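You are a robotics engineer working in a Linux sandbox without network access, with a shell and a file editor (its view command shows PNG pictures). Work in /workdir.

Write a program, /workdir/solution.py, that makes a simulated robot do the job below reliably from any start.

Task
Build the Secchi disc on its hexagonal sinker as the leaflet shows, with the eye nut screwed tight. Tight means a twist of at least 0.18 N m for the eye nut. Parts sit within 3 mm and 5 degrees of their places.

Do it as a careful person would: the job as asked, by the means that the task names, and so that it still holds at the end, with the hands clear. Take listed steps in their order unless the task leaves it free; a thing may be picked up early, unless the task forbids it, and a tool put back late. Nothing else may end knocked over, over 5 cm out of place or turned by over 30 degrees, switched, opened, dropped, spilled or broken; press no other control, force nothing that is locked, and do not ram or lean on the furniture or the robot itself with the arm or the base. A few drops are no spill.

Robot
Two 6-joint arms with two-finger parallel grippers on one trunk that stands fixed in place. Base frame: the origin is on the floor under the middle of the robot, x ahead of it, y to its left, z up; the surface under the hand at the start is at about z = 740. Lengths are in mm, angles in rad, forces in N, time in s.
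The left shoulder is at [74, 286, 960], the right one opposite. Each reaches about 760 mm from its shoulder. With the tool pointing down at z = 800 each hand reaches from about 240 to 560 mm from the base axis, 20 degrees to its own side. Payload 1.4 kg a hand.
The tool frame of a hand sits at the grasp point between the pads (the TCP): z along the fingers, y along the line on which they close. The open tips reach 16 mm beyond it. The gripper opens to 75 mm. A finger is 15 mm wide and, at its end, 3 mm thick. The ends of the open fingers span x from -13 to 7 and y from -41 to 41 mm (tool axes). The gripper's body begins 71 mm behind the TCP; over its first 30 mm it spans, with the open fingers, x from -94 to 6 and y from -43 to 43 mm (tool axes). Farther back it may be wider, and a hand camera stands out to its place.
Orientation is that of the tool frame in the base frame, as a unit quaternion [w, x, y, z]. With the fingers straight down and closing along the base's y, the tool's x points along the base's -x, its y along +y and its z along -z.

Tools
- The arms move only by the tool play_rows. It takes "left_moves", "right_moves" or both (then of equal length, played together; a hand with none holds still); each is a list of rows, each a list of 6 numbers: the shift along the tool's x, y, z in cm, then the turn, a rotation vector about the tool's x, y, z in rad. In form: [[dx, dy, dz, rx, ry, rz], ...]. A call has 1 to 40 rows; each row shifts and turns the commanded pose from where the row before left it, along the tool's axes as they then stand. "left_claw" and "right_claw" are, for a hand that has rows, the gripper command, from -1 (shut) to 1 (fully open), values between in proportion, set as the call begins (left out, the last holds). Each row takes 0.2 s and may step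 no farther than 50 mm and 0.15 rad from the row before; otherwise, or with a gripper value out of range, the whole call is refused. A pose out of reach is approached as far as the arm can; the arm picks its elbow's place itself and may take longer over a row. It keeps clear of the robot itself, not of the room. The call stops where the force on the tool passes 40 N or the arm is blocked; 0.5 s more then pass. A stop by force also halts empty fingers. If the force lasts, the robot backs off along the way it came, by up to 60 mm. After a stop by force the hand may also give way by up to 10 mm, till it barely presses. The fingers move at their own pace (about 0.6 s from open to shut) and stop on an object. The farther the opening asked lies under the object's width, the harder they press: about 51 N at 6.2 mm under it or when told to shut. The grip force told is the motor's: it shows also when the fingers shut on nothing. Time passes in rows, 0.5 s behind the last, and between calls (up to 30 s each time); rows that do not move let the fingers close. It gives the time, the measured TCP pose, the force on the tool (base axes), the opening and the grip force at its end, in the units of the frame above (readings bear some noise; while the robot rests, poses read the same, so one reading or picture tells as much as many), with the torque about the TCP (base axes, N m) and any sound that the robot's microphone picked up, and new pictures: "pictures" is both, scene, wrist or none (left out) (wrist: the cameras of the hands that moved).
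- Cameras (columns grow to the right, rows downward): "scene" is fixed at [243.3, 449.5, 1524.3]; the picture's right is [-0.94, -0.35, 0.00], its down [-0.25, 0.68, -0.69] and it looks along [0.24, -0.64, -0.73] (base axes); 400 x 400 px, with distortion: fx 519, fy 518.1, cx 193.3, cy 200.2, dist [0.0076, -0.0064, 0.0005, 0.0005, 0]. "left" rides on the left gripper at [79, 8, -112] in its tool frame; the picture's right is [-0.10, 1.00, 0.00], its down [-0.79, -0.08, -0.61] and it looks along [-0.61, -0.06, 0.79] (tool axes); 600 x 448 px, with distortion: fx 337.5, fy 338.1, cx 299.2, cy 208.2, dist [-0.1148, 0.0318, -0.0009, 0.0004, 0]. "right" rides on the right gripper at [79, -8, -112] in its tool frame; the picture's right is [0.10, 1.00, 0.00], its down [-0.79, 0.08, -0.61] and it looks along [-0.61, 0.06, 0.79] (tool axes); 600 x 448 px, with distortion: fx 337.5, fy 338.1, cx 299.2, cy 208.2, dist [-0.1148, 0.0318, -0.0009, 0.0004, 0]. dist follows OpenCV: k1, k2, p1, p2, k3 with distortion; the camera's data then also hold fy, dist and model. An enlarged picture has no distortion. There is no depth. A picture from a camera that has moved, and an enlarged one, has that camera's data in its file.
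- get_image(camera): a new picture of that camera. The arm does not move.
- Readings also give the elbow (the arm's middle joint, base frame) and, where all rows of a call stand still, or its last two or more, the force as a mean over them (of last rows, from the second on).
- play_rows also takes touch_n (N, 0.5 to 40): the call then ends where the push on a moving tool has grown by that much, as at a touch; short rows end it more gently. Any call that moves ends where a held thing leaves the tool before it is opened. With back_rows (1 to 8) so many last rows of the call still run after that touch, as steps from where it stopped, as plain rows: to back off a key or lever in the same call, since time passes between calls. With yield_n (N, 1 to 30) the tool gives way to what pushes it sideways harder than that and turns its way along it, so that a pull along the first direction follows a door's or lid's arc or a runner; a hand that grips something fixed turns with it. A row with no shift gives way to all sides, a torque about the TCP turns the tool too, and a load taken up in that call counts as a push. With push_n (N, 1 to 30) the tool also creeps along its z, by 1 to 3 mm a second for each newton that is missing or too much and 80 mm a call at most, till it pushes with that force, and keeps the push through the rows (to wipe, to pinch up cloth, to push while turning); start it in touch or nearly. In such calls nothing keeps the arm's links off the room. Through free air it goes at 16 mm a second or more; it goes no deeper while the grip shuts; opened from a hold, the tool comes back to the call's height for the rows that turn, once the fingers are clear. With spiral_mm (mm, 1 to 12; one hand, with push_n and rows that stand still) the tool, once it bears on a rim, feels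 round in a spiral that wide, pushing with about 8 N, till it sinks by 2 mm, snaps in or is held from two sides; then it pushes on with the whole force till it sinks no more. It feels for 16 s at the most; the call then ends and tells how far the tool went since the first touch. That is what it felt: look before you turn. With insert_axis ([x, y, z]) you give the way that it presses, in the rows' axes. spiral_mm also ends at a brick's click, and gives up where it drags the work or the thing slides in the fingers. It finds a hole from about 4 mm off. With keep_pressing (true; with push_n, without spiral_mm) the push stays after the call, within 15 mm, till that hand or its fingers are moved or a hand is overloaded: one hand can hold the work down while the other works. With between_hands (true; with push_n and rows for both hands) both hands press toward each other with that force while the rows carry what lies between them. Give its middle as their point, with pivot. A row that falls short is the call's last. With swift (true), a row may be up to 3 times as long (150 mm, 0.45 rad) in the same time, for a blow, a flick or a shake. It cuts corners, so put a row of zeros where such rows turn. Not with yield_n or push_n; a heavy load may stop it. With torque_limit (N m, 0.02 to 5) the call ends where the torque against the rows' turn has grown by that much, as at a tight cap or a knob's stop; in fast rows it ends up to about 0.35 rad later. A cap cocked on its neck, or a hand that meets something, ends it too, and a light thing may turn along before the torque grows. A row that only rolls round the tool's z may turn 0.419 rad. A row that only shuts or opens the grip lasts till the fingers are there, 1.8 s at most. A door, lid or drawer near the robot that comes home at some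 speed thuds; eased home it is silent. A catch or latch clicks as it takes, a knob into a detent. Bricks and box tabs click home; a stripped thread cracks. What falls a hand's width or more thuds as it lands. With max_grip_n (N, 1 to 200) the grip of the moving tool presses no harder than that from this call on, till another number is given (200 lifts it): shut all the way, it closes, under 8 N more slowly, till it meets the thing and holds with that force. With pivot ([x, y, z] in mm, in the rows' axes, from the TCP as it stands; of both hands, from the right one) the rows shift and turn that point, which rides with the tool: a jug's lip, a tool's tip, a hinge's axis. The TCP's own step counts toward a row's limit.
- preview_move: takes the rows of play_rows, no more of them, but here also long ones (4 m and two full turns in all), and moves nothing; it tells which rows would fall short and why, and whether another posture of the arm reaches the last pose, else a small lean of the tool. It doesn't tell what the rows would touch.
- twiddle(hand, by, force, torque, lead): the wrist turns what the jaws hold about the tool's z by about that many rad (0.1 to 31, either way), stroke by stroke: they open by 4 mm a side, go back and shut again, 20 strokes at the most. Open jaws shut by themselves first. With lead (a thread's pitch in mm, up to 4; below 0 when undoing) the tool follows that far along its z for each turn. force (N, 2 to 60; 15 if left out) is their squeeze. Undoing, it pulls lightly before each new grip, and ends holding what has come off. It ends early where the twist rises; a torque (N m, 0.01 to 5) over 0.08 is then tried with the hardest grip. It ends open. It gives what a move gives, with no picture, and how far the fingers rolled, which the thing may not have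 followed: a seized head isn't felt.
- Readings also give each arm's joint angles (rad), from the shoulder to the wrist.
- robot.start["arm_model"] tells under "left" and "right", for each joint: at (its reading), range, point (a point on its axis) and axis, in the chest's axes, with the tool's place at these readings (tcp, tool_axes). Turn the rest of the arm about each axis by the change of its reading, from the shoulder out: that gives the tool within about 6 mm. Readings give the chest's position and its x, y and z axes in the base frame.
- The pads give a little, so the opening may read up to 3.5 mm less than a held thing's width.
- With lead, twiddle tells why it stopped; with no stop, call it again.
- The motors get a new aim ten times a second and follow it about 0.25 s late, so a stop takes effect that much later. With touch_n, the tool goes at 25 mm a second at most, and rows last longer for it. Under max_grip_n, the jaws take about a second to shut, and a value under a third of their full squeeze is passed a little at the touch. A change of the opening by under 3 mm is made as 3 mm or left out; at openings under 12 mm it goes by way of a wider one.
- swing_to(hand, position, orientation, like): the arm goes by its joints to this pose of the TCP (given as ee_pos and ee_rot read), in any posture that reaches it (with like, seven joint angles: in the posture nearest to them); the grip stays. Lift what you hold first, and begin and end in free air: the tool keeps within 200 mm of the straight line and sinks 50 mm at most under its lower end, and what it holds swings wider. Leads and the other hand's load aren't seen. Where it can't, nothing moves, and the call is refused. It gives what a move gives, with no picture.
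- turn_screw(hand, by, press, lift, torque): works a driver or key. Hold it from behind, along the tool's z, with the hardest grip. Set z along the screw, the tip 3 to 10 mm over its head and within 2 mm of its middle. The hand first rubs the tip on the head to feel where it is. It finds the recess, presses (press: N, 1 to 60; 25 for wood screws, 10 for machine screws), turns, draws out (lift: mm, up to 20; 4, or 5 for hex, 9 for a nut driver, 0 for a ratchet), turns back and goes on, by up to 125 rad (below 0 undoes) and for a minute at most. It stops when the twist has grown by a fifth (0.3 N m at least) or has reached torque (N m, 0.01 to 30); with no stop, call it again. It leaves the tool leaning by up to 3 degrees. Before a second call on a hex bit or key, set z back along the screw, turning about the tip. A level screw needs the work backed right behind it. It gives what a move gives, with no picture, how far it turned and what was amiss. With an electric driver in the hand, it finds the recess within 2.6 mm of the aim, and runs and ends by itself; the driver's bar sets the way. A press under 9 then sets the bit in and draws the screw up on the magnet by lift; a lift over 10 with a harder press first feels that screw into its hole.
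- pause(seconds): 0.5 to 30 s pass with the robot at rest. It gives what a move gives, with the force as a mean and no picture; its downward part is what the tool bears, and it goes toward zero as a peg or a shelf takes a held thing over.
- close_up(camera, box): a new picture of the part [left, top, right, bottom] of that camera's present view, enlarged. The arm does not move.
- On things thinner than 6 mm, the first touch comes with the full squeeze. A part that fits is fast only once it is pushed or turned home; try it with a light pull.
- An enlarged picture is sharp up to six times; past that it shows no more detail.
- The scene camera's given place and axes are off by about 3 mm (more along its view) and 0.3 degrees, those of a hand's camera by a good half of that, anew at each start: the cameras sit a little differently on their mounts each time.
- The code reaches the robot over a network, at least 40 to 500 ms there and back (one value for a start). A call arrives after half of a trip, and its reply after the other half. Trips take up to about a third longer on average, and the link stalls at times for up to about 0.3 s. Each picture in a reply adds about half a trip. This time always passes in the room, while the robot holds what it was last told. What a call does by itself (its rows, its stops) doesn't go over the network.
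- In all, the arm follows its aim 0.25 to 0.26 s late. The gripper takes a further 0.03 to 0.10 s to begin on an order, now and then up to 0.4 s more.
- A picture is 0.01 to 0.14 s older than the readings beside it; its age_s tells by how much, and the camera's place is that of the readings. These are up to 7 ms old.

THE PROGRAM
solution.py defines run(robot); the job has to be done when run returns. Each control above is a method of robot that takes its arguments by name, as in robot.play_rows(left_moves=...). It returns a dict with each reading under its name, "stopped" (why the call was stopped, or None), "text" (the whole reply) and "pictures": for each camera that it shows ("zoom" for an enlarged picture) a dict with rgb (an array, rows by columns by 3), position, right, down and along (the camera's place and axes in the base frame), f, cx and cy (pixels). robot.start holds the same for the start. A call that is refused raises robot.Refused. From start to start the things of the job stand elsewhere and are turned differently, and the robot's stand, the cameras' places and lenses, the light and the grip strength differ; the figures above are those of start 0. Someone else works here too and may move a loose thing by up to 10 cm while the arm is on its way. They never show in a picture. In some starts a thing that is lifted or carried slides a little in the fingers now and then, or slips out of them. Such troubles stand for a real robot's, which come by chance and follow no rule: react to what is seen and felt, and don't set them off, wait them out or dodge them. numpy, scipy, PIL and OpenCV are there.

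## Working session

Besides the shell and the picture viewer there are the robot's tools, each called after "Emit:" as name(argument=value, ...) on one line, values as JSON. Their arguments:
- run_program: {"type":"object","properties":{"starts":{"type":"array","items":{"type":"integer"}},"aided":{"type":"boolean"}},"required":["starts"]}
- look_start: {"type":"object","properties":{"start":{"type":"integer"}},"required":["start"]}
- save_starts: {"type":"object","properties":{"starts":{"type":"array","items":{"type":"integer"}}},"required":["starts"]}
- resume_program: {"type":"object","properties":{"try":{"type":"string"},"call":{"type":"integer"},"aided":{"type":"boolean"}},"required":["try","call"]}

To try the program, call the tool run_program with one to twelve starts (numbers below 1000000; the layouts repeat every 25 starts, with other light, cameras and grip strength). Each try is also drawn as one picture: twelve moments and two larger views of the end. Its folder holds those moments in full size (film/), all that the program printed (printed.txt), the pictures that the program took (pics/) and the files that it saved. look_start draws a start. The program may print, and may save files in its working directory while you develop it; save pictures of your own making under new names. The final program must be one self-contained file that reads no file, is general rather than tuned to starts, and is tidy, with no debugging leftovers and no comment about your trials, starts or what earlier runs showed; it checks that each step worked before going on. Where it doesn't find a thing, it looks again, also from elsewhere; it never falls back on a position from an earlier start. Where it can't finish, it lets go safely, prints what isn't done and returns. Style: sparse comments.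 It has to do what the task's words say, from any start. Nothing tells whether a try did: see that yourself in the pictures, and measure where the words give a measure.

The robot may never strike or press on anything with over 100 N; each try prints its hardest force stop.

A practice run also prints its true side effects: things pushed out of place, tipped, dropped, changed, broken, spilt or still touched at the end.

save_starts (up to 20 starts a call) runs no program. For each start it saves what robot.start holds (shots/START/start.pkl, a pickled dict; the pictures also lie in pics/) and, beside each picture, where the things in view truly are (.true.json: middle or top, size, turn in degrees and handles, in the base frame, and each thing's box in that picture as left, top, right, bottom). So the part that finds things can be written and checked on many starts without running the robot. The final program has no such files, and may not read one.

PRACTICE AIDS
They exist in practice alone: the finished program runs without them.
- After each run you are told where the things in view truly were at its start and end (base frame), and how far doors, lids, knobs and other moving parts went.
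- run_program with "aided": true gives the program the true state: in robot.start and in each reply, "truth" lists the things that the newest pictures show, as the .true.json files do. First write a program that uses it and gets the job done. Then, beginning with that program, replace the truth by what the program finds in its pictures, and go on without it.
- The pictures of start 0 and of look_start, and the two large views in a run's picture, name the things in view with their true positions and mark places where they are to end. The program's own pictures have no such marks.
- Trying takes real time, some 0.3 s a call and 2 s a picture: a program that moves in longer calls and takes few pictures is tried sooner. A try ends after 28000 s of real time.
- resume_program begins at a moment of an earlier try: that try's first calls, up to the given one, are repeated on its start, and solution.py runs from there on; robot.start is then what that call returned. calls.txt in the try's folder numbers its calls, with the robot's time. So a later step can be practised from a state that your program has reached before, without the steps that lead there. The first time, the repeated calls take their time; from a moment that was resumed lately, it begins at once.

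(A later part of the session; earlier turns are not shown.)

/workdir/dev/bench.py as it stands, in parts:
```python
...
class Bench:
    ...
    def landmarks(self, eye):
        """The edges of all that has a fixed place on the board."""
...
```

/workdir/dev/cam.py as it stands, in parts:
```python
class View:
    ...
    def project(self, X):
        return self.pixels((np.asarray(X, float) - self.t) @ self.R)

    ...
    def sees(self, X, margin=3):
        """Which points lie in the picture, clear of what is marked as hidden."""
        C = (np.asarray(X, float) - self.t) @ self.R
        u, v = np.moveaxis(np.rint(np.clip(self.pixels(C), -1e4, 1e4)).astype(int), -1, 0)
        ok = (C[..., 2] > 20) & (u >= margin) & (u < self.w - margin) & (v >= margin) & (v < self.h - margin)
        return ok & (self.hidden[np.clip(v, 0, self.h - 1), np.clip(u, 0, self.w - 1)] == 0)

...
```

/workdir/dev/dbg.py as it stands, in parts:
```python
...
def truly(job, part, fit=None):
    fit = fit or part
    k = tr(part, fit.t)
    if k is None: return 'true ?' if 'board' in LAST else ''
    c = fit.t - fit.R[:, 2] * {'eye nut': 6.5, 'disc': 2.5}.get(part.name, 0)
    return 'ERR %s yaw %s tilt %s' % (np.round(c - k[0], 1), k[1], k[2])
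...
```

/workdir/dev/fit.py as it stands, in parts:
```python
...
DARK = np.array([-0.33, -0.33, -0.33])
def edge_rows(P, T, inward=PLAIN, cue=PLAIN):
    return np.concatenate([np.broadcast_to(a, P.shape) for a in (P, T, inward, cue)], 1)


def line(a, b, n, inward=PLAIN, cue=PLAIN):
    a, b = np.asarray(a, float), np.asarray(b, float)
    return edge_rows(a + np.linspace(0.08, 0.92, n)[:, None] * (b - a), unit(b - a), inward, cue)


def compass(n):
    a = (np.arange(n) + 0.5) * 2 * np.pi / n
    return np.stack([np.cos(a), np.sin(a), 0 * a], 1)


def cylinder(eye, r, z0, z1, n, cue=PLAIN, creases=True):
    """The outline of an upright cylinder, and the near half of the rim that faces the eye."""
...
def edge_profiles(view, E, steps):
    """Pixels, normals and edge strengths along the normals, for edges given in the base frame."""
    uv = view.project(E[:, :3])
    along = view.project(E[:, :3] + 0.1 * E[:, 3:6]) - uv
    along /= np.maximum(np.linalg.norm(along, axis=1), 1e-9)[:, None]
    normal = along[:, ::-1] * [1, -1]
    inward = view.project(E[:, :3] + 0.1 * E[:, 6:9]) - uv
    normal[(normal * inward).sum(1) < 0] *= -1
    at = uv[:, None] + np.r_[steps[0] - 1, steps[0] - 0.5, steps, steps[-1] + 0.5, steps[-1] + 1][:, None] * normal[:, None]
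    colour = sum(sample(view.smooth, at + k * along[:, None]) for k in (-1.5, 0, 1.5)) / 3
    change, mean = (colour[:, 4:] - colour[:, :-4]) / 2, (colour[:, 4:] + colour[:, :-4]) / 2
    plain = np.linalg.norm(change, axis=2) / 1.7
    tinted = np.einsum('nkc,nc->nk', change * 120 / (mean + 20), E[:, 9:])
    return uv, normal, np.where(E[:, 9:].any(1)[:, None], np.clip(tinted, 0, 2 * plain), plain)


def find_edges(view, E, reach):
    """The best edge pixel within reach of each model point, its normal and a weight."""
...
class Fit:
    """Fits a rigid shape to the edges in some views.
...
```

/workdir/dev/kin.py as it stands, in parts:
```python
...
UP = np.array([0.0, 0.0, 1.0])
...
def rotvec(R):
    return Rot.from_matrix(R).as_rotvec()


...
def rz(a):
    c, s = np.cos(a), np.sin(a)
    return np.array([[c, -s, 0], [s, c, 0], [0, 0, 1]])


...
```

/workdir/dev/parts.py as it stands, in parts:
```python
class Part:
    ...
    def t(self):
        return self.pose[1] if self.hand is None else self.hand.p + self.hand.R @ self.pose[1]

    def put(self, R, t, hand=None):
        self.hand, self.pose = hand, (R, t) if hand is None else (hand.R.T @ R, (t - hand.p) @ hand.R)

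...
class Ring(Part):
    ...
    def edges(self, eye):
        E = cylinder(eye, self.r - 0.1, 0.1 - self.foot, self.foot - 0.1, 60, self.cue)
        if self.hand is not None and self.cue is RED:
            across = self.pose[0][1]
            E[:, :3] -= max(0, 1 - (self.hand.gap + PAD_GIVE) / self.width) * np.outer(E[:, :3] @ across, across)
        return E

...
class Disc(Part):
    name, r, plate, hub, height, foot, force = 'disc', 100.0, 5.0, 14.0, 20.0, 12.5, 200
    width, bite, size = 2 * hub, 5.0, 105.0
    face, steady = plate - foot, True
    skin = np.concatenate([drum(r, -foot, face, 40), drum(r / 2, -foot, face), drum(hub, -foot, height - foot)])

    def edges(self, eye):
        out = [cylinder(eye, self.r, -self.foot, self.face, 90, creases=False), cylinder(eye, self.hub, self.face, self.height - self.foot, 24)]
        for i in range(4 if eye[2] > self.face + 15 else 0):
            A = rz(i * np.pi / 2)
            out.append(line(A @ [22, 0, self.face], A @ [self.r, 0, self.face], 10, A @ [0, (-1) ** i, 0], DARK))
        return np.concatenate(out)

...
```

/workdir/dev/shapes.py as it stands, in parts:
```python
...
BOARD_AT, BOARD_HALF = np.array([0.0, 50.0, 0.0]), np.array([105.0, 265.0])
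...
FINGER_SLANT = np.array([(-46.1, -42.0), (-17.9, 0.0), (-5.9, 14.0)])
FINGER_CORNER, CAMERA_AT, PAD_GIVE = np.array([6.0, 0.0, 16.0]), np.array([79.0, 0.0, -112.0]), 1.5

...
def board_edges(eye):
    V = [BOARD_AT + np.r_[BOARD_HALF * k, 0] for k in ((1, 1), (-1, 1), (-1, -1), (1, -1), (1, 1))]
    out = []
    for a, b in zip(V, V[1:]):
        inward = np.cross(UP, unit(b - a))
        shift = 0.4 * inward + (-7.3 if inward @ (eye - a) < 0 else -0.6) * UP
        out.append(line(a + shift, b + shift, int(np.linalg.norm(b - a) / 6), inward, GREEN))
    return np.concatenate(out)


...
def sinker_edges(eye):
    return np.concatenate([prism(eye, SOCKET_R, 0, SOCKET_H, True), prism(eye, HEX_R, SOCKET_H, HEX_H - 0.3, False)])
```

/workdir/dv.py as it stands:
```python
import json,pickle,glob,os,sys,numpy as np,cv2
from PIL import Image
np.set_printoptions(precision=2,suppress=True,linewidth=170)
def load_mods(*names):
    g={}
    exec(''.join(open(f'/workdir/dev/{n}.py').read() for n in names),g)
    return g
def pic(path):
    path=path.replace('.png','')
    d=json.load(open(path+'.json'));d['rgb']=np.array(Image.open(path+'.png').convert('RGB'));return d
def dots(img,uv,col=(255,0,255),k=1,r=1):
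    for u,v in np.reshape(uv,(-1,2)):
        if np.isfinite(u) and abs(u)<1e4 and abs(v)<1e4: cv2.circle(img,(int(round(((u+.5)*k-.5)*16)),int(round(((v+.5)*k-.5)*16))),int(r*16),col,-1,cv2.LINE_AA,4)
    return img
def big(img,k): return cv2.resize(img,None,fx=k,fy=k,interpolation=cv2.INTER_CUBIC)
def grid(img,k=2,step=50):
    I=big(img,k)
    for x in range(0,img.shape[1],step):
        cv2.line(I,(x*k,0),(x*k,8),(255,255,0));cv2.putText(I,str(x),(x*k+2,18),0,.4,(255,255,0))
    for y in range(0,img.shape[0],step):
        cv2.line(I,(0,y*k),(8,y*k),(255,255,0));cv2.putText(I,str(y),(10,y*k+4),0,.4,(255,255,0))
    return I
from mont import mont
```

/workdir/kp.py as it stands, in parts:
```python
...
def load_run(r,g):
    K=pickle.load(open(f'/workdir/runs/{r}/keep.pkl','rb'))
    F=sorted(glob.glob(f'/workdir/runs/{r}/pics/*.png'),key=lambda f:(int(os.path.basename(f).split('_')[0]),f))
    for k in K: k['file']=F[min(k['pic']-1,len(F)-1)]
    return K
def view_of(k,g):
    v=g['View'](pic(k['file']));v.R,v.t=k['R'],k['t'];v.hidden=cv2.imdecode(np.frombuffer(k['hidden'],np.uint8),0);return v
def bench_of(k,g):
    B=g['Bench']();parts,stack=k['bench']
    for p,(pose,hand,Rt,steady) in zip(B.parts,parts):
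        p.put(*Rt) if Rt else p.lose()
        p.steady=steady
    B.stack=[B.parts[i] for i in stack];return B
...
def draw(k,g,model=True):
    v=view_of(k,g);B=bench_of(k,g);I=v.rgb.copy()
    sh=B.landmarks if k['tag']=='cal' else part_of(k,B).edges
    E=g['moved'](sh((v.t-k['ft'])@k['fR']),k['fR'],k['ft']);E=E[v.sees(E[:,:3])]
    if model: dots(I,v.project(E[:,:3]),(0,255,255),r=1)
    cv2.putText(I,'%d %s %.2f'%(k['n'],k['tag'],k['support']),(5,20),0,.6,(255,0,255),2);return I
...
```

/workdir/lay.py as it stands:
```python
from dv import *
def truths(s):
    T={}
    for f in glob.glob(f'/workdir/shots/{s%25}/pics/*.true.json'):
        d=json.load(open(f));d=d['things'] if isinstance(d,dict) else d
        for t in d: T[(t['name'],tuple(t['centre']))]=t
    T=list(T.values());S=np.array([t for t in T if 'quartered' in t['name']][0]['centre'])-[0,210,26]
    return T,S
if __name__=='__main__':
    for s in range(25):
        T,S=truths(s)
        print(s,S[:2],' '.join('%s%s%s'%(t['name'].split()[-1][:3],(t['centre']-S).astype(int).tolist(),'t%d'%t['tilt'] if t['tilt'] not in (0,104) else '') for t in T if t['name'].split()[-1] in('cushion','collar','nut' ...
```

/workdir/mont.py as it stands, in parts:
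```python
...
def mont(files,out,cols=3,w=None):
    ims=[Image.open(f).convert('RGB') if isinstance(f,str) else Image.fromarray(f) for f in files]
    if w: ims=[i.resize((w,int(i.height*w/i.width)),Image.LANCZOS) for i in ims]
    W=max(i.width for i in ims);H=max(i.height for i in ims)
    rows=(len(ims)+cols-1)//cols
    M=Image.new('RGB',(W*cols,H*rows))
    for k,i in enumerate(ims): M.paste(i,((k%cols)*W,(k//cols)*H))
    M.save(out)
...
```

View /workdir/m.png

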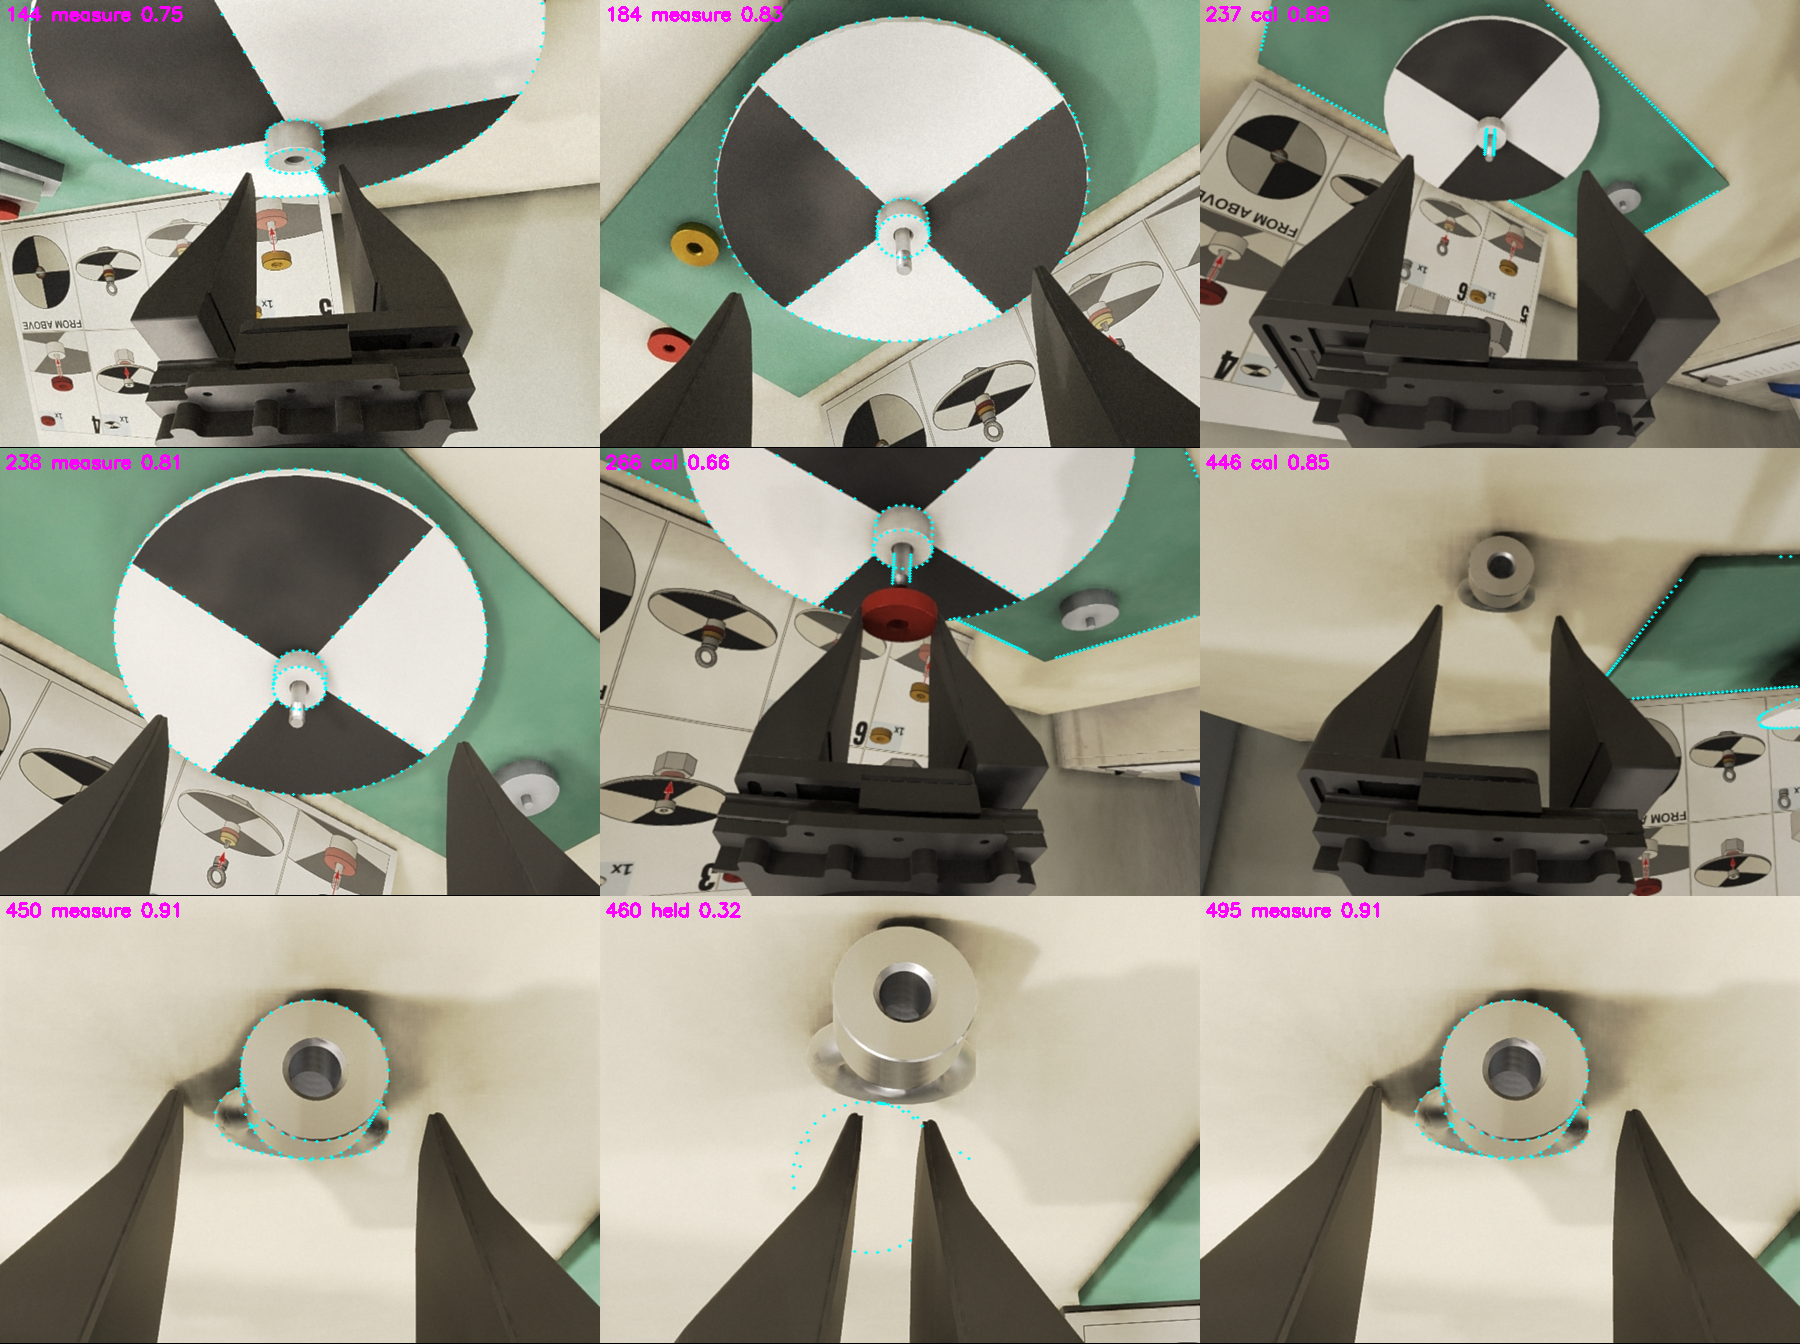

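```bash
cd /workdir; cat > dims.py <<'E'
from kp import *
from lay import truths
g=load_mods('kin','cam','fit','shapes','parts','arm','bench');globals().update(g)
g['log']=lambda *a:None
rows={}
def add(name,v,E,dirs,reach):
    ok=v.sees(E[:,:3]);E=E[ok];dirs=[d[ok] for d in dirs]
    if len(E)<3: return
    seen,n,w=find_edges(v,E,reach);uv=v.project(E[:,:3])
    J=np.stack([((v.project(E[:,:3]+.01*d)-uv)*n).sum(1)/.01 for d in dirs],1)
    rows.setdefault(name,[]).append(np.c_[((seen-uv)*n).sum(1),w,J])
def measure(v,c,yaw=0):
    eye=v.t-c
    for name,r,z,near,n in (('far rim',100,5,False,120),('near bottom',100,0,True,120),('near top',100,5,True,120),('hub top far',14,20,False,24),('hub top near',14,20,True,24),('hub foot',14,5,True,24)):
        e=compass(n);k=(e@eye>r)==near
        if name=='near top': k&=(e[:,0]*e[:,1]>0.05)
        E=edge_rows(r*e+z*UP+c,np.cross(UP,e))
        if name=='near top': E=edge_rows(r*e+z*UP+c,np.cross(UP,e),-e,DARK)
        if name=='near bottom': E=edge_rows(r*e+z*UP+c,np.cross(UP,e),-e,-DARK)
        add(name,v,E[k],[e[k],0*e[k]+UP],3)
    E=np.concatenate([line(rz(i*np.pi/2+yaw)@[25,0,5]+c,rz(i*np.pi/2+yaw)@[100,0,5]+c,10,rz(i*np.pi/2)@[0,(-1)**i,0],DARK) for i in range(4)])
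    add('lines',v,E,[0*E[:,:3]+UP],4)
for r in ('018_start124','018_start125'):
    K=load_run(r,g)
    for k in K:
        if k['tag']!='cal' or k['support']<.6: continue
        B=bench_of(k,g)
        if B.disc.t is None or np.linalg.norm(B.disc.t[:2]-[0,210])>2: continue
        B.disc.steady=False;v=view_of(k,g)
        f=Fit([v],B.landmarks,k['fR'],k['ft'],[.03]*3+[8]*3,(3,2,1.5,1,1))
        if f.count<200 or np.sqrt(np.diag(f.cov))[3:].max()>.4: continue
        print(r,k['n'],f.count,round(f.support,2),f.t-k['ft'],np.degrees(rotvec(f.R@k['fR'].T)))
        v.t=(v.t-f.t)@f.R;v.R=f.R.T@v.R
        measure(v,np.array([0,210,16.]))
for name,R in rows.items():
    R=np.concatenate(R);r,w,J=R[:,0],R[:,1],R[:,2:];x=np.zeros(J.shape[1])
    for i in range(20):
        ww=w/(1+((r-J@x)/.7)**2);H=J.T@(J*ww[:,None]);x=np.linalg.solve(H+1e-6*np.eye(len(x)),J.T@(ww*r))
    print(name,len(r),x,np.sqrt(np.diag(np.linalg.inv(H)))*.5,'w',w.mean().round(2))
E
python3 dims.py; python3 - <<'E'
import sys;sys.path.insert(0,'/workdir')
from kp import *
g=load_mods('kin','cam','fit','shapes','parts','arm','bench')
K=load_run('018_start124',g)
k=[k for k in K if k['n']==184][0];I=pic(k['file'])['rgb']
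k2=[k for k in K if k['n']==196][0];J=pic(k2['file'])['rgb']
mont([big(I[0:110,200:400],4),big(I[175:285,200:400],4),big(J[90:200,200:400],4),big(draw(k2,g)[90:200,200:400],4)],'/workdir/m.png',2)
E
```

```text
018_start124 4 234 0.89 [-0.1  -0.25 -0.36] [-0.06  0.43 -0.06]
018_start124 5 233 0.91 [-0.   -0.29 -0.57] [-0.12  0.37 -0.07]
018_start124 11 249 0.83 [ 0.11 -0.18 -0.36] [-0.16 -0.01 -0.03]
018_start124 17 305 0.78 [ 0.42  0.05 -1.01] [-0.26 -0.26 -0.07]
018_start124 20 261 0.88 [-0.03 -0.37 -0.05] [-0.52  0.08 -0.34]
018_start124 25 214 0.8 [-0.18 -0.29 -0.  ] [-0.31  0.17 -0.23]
018_start124 104 311 0.78 [ 0.01 -0.16 -0.16] [-0.34  0.14 -0.08]
018_start124 108 212 0.71 [ 0.14  0.13 -0.23] [-0.3   0.15 -0.08]
018_start124 111 267 0.8 [ 0.1   0.21 -0.27] [-0.31  0.11 -0.1 ]
018_start124 116 249 0.76 [-0.03  0.1  -0.12] [-0.21  0.14  0.08]
018_start125 4 267 0.79 [-0.42 -0.04  0.08] [-0.12  0.72 -0.07]
018_start125 5 268 0.79 [-0.42  0.02  0.15] [-0.09  0.69 -0.06]
018_start125 11 235 0.84 [ 0.18 -0.46 -0.62] [-0.2   0.03 -0.01]
018_start125 14 371 0.86 [ 0.38  0.2  -0.76] [-0.5  -0.07 -0.22]
018_start125 15 371 0.86 [ 0.4   0.19 -0.72] [-0.5  -0.11 -0.24]
018_start125 17 262 0.78 [ 0.37 -0.04 -0.95] [-0.26 -0.2   0.06]
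018_start125 20 243 0.81 [-0.05 -0.2  -0.  ] [-0.34  0.11 -0.17]
018_start125 24 236 0.73 [-0.07 -0.18 -0.08] [-0.32  0.17 -0.19]
018_start125 85 309 0.85 [ 0.17  0.03 -0.64] [-0.21 -0.08  0.05]
018_start125 89 289 0.83 [ 0.42  0.3  -0.55] [-0.28  0.03 -0.05]
018_start125 93 225 0.79 [ 0.23  0.24 -0.4 ] [-0.19  0.04 -0.07]
far rim 854 [-0.29  1.97] [0.05 0.04] w 0.98
near bottom 692 [0.78 0.38] [0.04 0.04] w 0.98
near top 390 [-1.11  1.85] [0.05 0.05] w 0.99
hub top far 178 [-0.07  1.24] [0.09 0.1 ] w 0.82
hub top near 174 [0.23 0.7 ] [0.09 0.1 ] w 0.98
hub foot 180 [0.28 2.21] [0.1  0.11] w 1.0
lines 579 [1.45] [0.04] w 0.98
```

View /workdir/m.png

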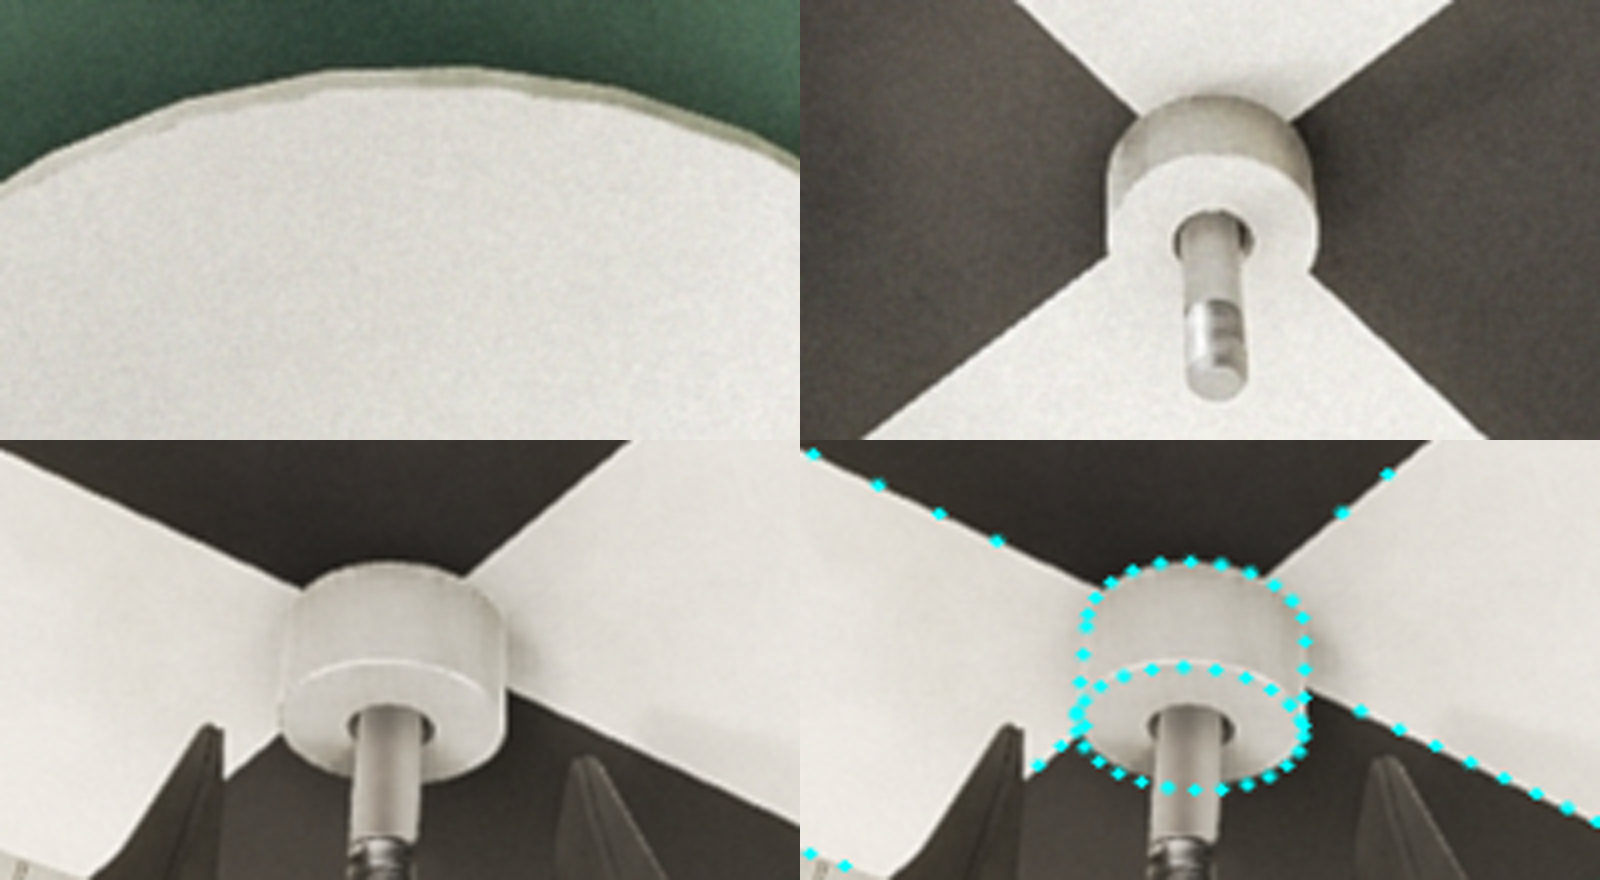

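```bash
cd /workdir; sed -i "s/'disc', 100.0, 5.0, 14.0, 20.0, 12.5, 200/'disc', 100.0, 6.0, 14.0, 20.0, 13.0, 200/" dev/parts.py; sed -i "s/'disc': 2.5/'disc': 3.0/" dev/dbg.py; cat > dims.py <<'E'
from kp import *
g=load_mods('kin','cam','fit','shapes','parts','arm','bench');globals().update(g)
g['log']=lambda *a:None
def group(E,eye,B):
    P=E[:,:3];r=np.hypot(P[:,0],P[:,1]);d=np.linalg.norm(P[:,:2]-B.disc.t[:2],axis=1);z=P[:,2];z0=B.disc.t[2]-Disc.foot
    vert=np.abs(E[:,5])>.9;out=[];D=[]
    for i in range(len(E)):
        n=np.cross(E[i,3:6],UP) if not vert[i] else np.r_[P[i,:2],0]
        if z[i]<-.1: k='board near' if z[i]<-4 else 'board far';c=BOARD_AT
        elif r[i]<41 and z[i]<30: 
            c=np.zeros(3);k=('socket' if r[i]>31 else 'hex')+(' vert' if vert[i] else ' foot' if z[i]<1 else ' top')
            if k=='hex top': k+=' near' if (n*np.sign(n@P[i]))@(eye-P[i])>0 else ' far'
        elif r[i]<5: k='stud';c=np.zeros(3)
        elif E[i,9]>0.3: k='ring';c=np.zeros(3)
        else:
            c=B.disc.t
            if vert[i]: n=np.r_[P[i,:2]-c[:2],0]
            k=('rim vert' if vert[i] else 'rim far' if z[i]>z0+3 else 'rim near') if d[i]>99 else 'lines' if d[i]>18 else 'hub vert' if vert[i] else 'hub top' if z[i]>z0+15 else 'hub foot'
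        n=n/np.linalg.norm(n);n=n*np.sign(n@(P[i]-c)) if k!='lines' else E[i,6:9]
        out.append(k);D.append(n)
    return out,np.array(D)
data=[]
for r in sys.argv[1:]:
    for k in load_run(r,g):
        if k['tag']!='cal' or k['support']<.6: continue
        B=bench_of(k,g)
        if B.disc.t is None or not B.disc.steady: continue
        B.disc.put(B.disc.R,np.r_[B.disc.t[:2],(38 if B.disc in B.stack else 16)+Disc.foot])
        v=view_of(k,g)
        f=Fit([v],B.landmarks,k['fR'],k['ft'],[.03]*3+[8]*3,(3,2,1.5,1,1))
        if f.count<150: continue
        v.t=(v.t-f.t)@f.R;v.R=f.R.T@v.R
        E=B.landmarks(v.t);E=E[v.sees(E[:,:3])];P=E[:,:3]
        seen,n,w=find_edges(v,E,2);uv=v.project(P)
        G=np.stack([((v.project(P+.01*e)-uv)*n).sum(1)/.01 for e in np.eye(3)],1)
        names,D=group(E,v.t,B)
        data.append((((seen-uv)*n).sum(1),w,np.c_[np.cross(P,G),G],names,np.c_[(G*D).sum(1),G[:,2]]))
N=sorted({k for d in data for k in d[3]});m=2*len(N);x=np.zeros(m)
pri=np.ones(m)*4.
pri[2*N.index('lines')+1]=1e6
for it in range(6):
    H=np.diag(pri*20);b=np.zeros(m);st={k:[] for k in N}
    for r,w,Jp,names,Jd in data:
        J=np.zeros((len(r),m));i=np.array([N.index(k) for k in names]);J[np.arange(len(r)),2*i]=Jd[:,0];J[np.arange(len(r)),2*i+1]=Jd[:,1]
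        e=r-J@x;ww=w.copy()
        for _ in range(3):
            Hp=Jp.T@(Jp*ww[:,None])+np.diag([100]*3+[.01]*3);p=np.linalg.solve(Hp,Jp.T@(ww*e));ww=w/(1+((e-Jp@p)/.6)**2)**2*4
        Hp=Jp.T@(Jp*ww[:,None])+np.diag([100]*3+[.01]*3);C=J.T@(Jp*ww[:,None])
        H+=J.T@(J*ww[:,None])-C@np.linalg.solve(Hp,C.T);b+=J.T@(ww*r)-C@np.linalg.solve(Hp,Jp.T@(ww*r))
        for k,ee,w1 in zip(names,e-Jp@p,w): st[k].append(w1*(abs(ee)<.9))
    x=np.linalg.solve(H,b)
sd=np.sqrt(np.diag(np.linalg.inv(H)))
print(len(data),'views')
for i,k in enumerate(N): print('%-14s out %5.2f z %5.2f  (%.2f %.2f) n %d support %.2f'%(k,x[2*i],x[2*i+1],sd[2*i],sd[2*i+1],len(st[k]),np.mean(st[k])))
E
python3 dims.py 018_start124 018_start125
```

```text
73 views
board far      out -0.25 z -0.79  (0.04 0.04) n 4615 support 0.95
board near     out -0.17 z  0.62  (0.03 0.06) n 2240 support 0.99
hex top far    out -0.45 z -0.18  (0.04 0.05) n 765 support 0.80
hex top near   out  0.02 z -0.49  (0.05 0.07) n 773 support 0.48
hex vert       out  0.05 z -0.00  (0.03 0.11) n 529 support 0.63
hub foot       out  0.09 z  0.09  (0.03 0.04) n 712 support 0.86
hub top        out  0.08 z -0.24  (0.02 0.02) n 1552 support 0.75
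hub vert       out  0.01 z  0.00  (0.03 0.11) n 411 support 0.69
lines          out  0.70 z  0.00  (0.01 0.00) n 2199 support 0.91
rim far        out -0.21 z -0.09  (0.03 0.03) n 2985 support 0.92
rim near       out -0.08 z -0.00  (0.03 0.04) n 1142 support 0.93
rim vert       out -0.01 z  0.00  (0.05 0.11) n 107 support 0.76
ring           out -0.10 z -0.09  (0.02 0.04) n 1289 support 0.56
socket foot    out  0.04 z  0.12  (0.04 0.05) n 752 support 0.66
socket top     out  0.05 z -0.19  (0.03 0.04) n 717 support 0.92
socket vert    out -0.12 z -0.00  (0.03 0.11) n 523 support 0.60
stud           out  0.05 z  0.00  (0.01 0.11) n 1356 support 0.58
```

```bash
cd /workdir; python3 - <<'E'
def sub(f,a,b,n=1):
    s=open(f).read(); assert a in s,(f,a); open(f,'w').write(s.replace(a,b,n))
sub('dev/fit.py','''    tinted = np.einsum('nkc,nc->nk', change * 120 / (mean + 20), E[:, 9:])
    return uv, normal, np.where(E[:, 9:].any(1)[:, None], np.clip(tinted, 0, 2 * plain), plain)
''','''    growth = change / (mean + 20)
    tint = 1.9 * np.einsum('nkc,nc->nk', growth, E[:, 9:]) / (np.linalg.norm(growth, axis=2) + 1e-6)
    return uv, normal, plain * np.where(E[:, 9:].any(1)[:, None], np.clip(tint, 0, 1.5), 1)
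''')
E
python3 dims.py 018_start124 018_start125
```

```text
73 views
board far      out -0.08 z -0.70  (0.04 0.04) n 4614 support 0.96
board near     out -0.04 z  0.45  (0.03 0.06) n 2229 support 0.99
hex top far    out -0.48 z -0.20  (0.04 0.05) n 766 support 0.80
hex top near   out -0.07 z -0.31  (0.05 0.07) n 773 support 0.33
hex vert       out  0.07 z -0.00  (0.03 0.11) n 529 support 0.63
hub foot       out  0.05 z  0.05  (0.03 0.04) n 710 support 0.86
hub top        out  0.10 z -0.28  (0.02 0.02) n 1555 support 0.75
hub vert       out  0.02 z  0.00  (0.03 0.11) n 411 support 0.69
lines          out  0.32 z  0.00  (0.01 0.00) n 2202 support 0.94
rim far        out -0.21 z -0.17  (0.03 0.03) n 2985 support 0.93
rim near       out -0.11 z -0.06  (0.03 0.04) n 1141 support 0.92
rim vert       out -0.03 z  0.00  (0.05 0.11) n 107 support 0.76
ring           out -0.05 z -0.30  (0.02 0.03) n 1285 support 0.59
socket foot    out  0.00 z -0.02  (0.04 0.06) n 755 support 0.50
socket top     out  0.08 z -0.20  (0.03 0.04) n 717 support 0.92
socket vert    out -0.09 z -0.00  (0.03 0.11) n 523 support 0.62
stud           out  0.06 z  0.00  (0.01 0.11) n 1356 support 0.57
```

```bash
cd /workdir; awk -F'[][]' '$2>=600 && $2<=640' runs/018_start124/printed.txt | cut -c1-110 | head -30; python3 - <<'E'
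def sub(f,a,b,n=1):
    s=open(f).read(); assert a in s,(f,a); open(f,'w').write(s.replace(a,b,n))
sub('dev/shapes.py',"shift = 0.4 * inward + (-7.3 if inward @ (eye - a) < 0 else -0.6) * UP","shift = 0.45 * inward + (-6.8 if inward @ (eye - a) < 0 else -1.2) * UP")
sub('dev/shapes.py',"HEX_H - 0.3, False","HEX_H - 0.7, False")
sub('dev/shapes.py',"np.array([79.0, 0.0, -112.0]), 1.5","np.array([79.0, 0.0, -112.0]), 1.75")
sub('dev/parts.py',"out = [cylinder(eye, self.r, -self.foot, self.face, 90, creases=False), cylinder(eye, self.hub, self.face, self.height - self.foot, 24)]",
"out = [cylinder(eye, self.r - 0.2, -self.foot, self.face, 90, creases=False), cylinder(eye, self.hub, self.face, self.height - self.foot - 0.2, 24)]")
sub('dev/parts.py',"""            A = rz(i * np.pi / 2)
            out.append(line(A @ [22, 0, self.face], A @ [self.r, 0, self.face], 10, A @ [0, (-1) ** i, 0], DARK))""",
"""            A, dark = rz(i * np.pi / 2), (-1) ** i
            out.append(line(A @ [22, 0.3 * dark, self.face], A @ [self.r, 0.3 * dark, self.face], 10, A @ [0, dark, 0], DARK))""")
sub('dev/parts.py',"0.1 - self.foot, self.foot - 0.1, 60","0.15 - self.foot, self.foot - 0.15, 60")
E
python3 kp.py 018_start125 637 640 645 650 655 660
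```

```text
[601] stroke 3 7.3 0.02 ERR [-0.   0.   2.4] yaw -81.0 tilt 0
[602] turn 1.34 0.05 7.3 [3.1 1.2 0. ] [-0.1   0.38 -2.35]
[603] turn 0.94 0.12 7.3 [4.5 0.1 0.4] [ 0.37  0.49 -2.32]
[604] turn 0.54 0.06 7.3 [ 1.  -0.8  0. ] [ 0.69  0.17 -2.39]
[605] turn 0.14 0.06 7.3 [-1.9 -3.2 -1. ] [ 0.32 -0.56 -2.9 ]
[606] turn -0.26 0.11 7.3 [-9.9 -7.8 -2.4] [ 0.6  -0.44 -3.37]
[607] turn -0.6 0.07 7.3 [-4.5 -5.1 -2.1] [ 0.42 -0.91 -3.44]
[610] cal right 0 0.05 [ 0.02 -0.05 -0.03] [-0.49  0.12 -0.43] [1.82 1.93 0.61] 0.58 269
[610] cal right 1 0.05 [ 0.02 -0.05 -0.03] [-0.48  0.12 -0.42] [1.82 1.93 0.61] 0.58 269
[610] cal right 1 1.0 [ 0.03 -0.04 -0.04] [-0.5   0.15 -0.44] [30.05 30.05  0.61] 0.58 269
[621] stroke 4 7.6 0.01 ERR [-0.   0.   3.4] yaw 100.0 tilt 0
[622] turn 1.34 0.05 7.6 [4.7 1.4 0.5] [ 0.68  1.7  -1.55]
[623] turn 0.94 0.14 7.6 [9.8 4.7 0. ] [ 1.36  1.68 -1.49]
[624] turn 0.54 0.06 7.6 [ 0.2 -0.5  0.2] [ 1.78  0.75 -1.97]
[625] turn 0.14 0.07 7.6 [-2.5 -3.   0.3] [ 2.52 -0.32 -2.2 ]
[626] turn -0.26 0.05 7.6 [-2.2 -4.5  0.4] [ 2.25 -1.55 -2.18]
[627] turn -0.6 0.09 7.6 [-4.7 -6.8 -1.3] [ 2.92 -1.48 -2.66]
[639] stroke 5 7.3 0.0 ERR [-0.   0.   4.4] yaw -80.0 tilt 0
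[640] turn 1.34 0.07 7.3 [5.1 0.8 2.4] [-0.28  0.42  0.82]
```

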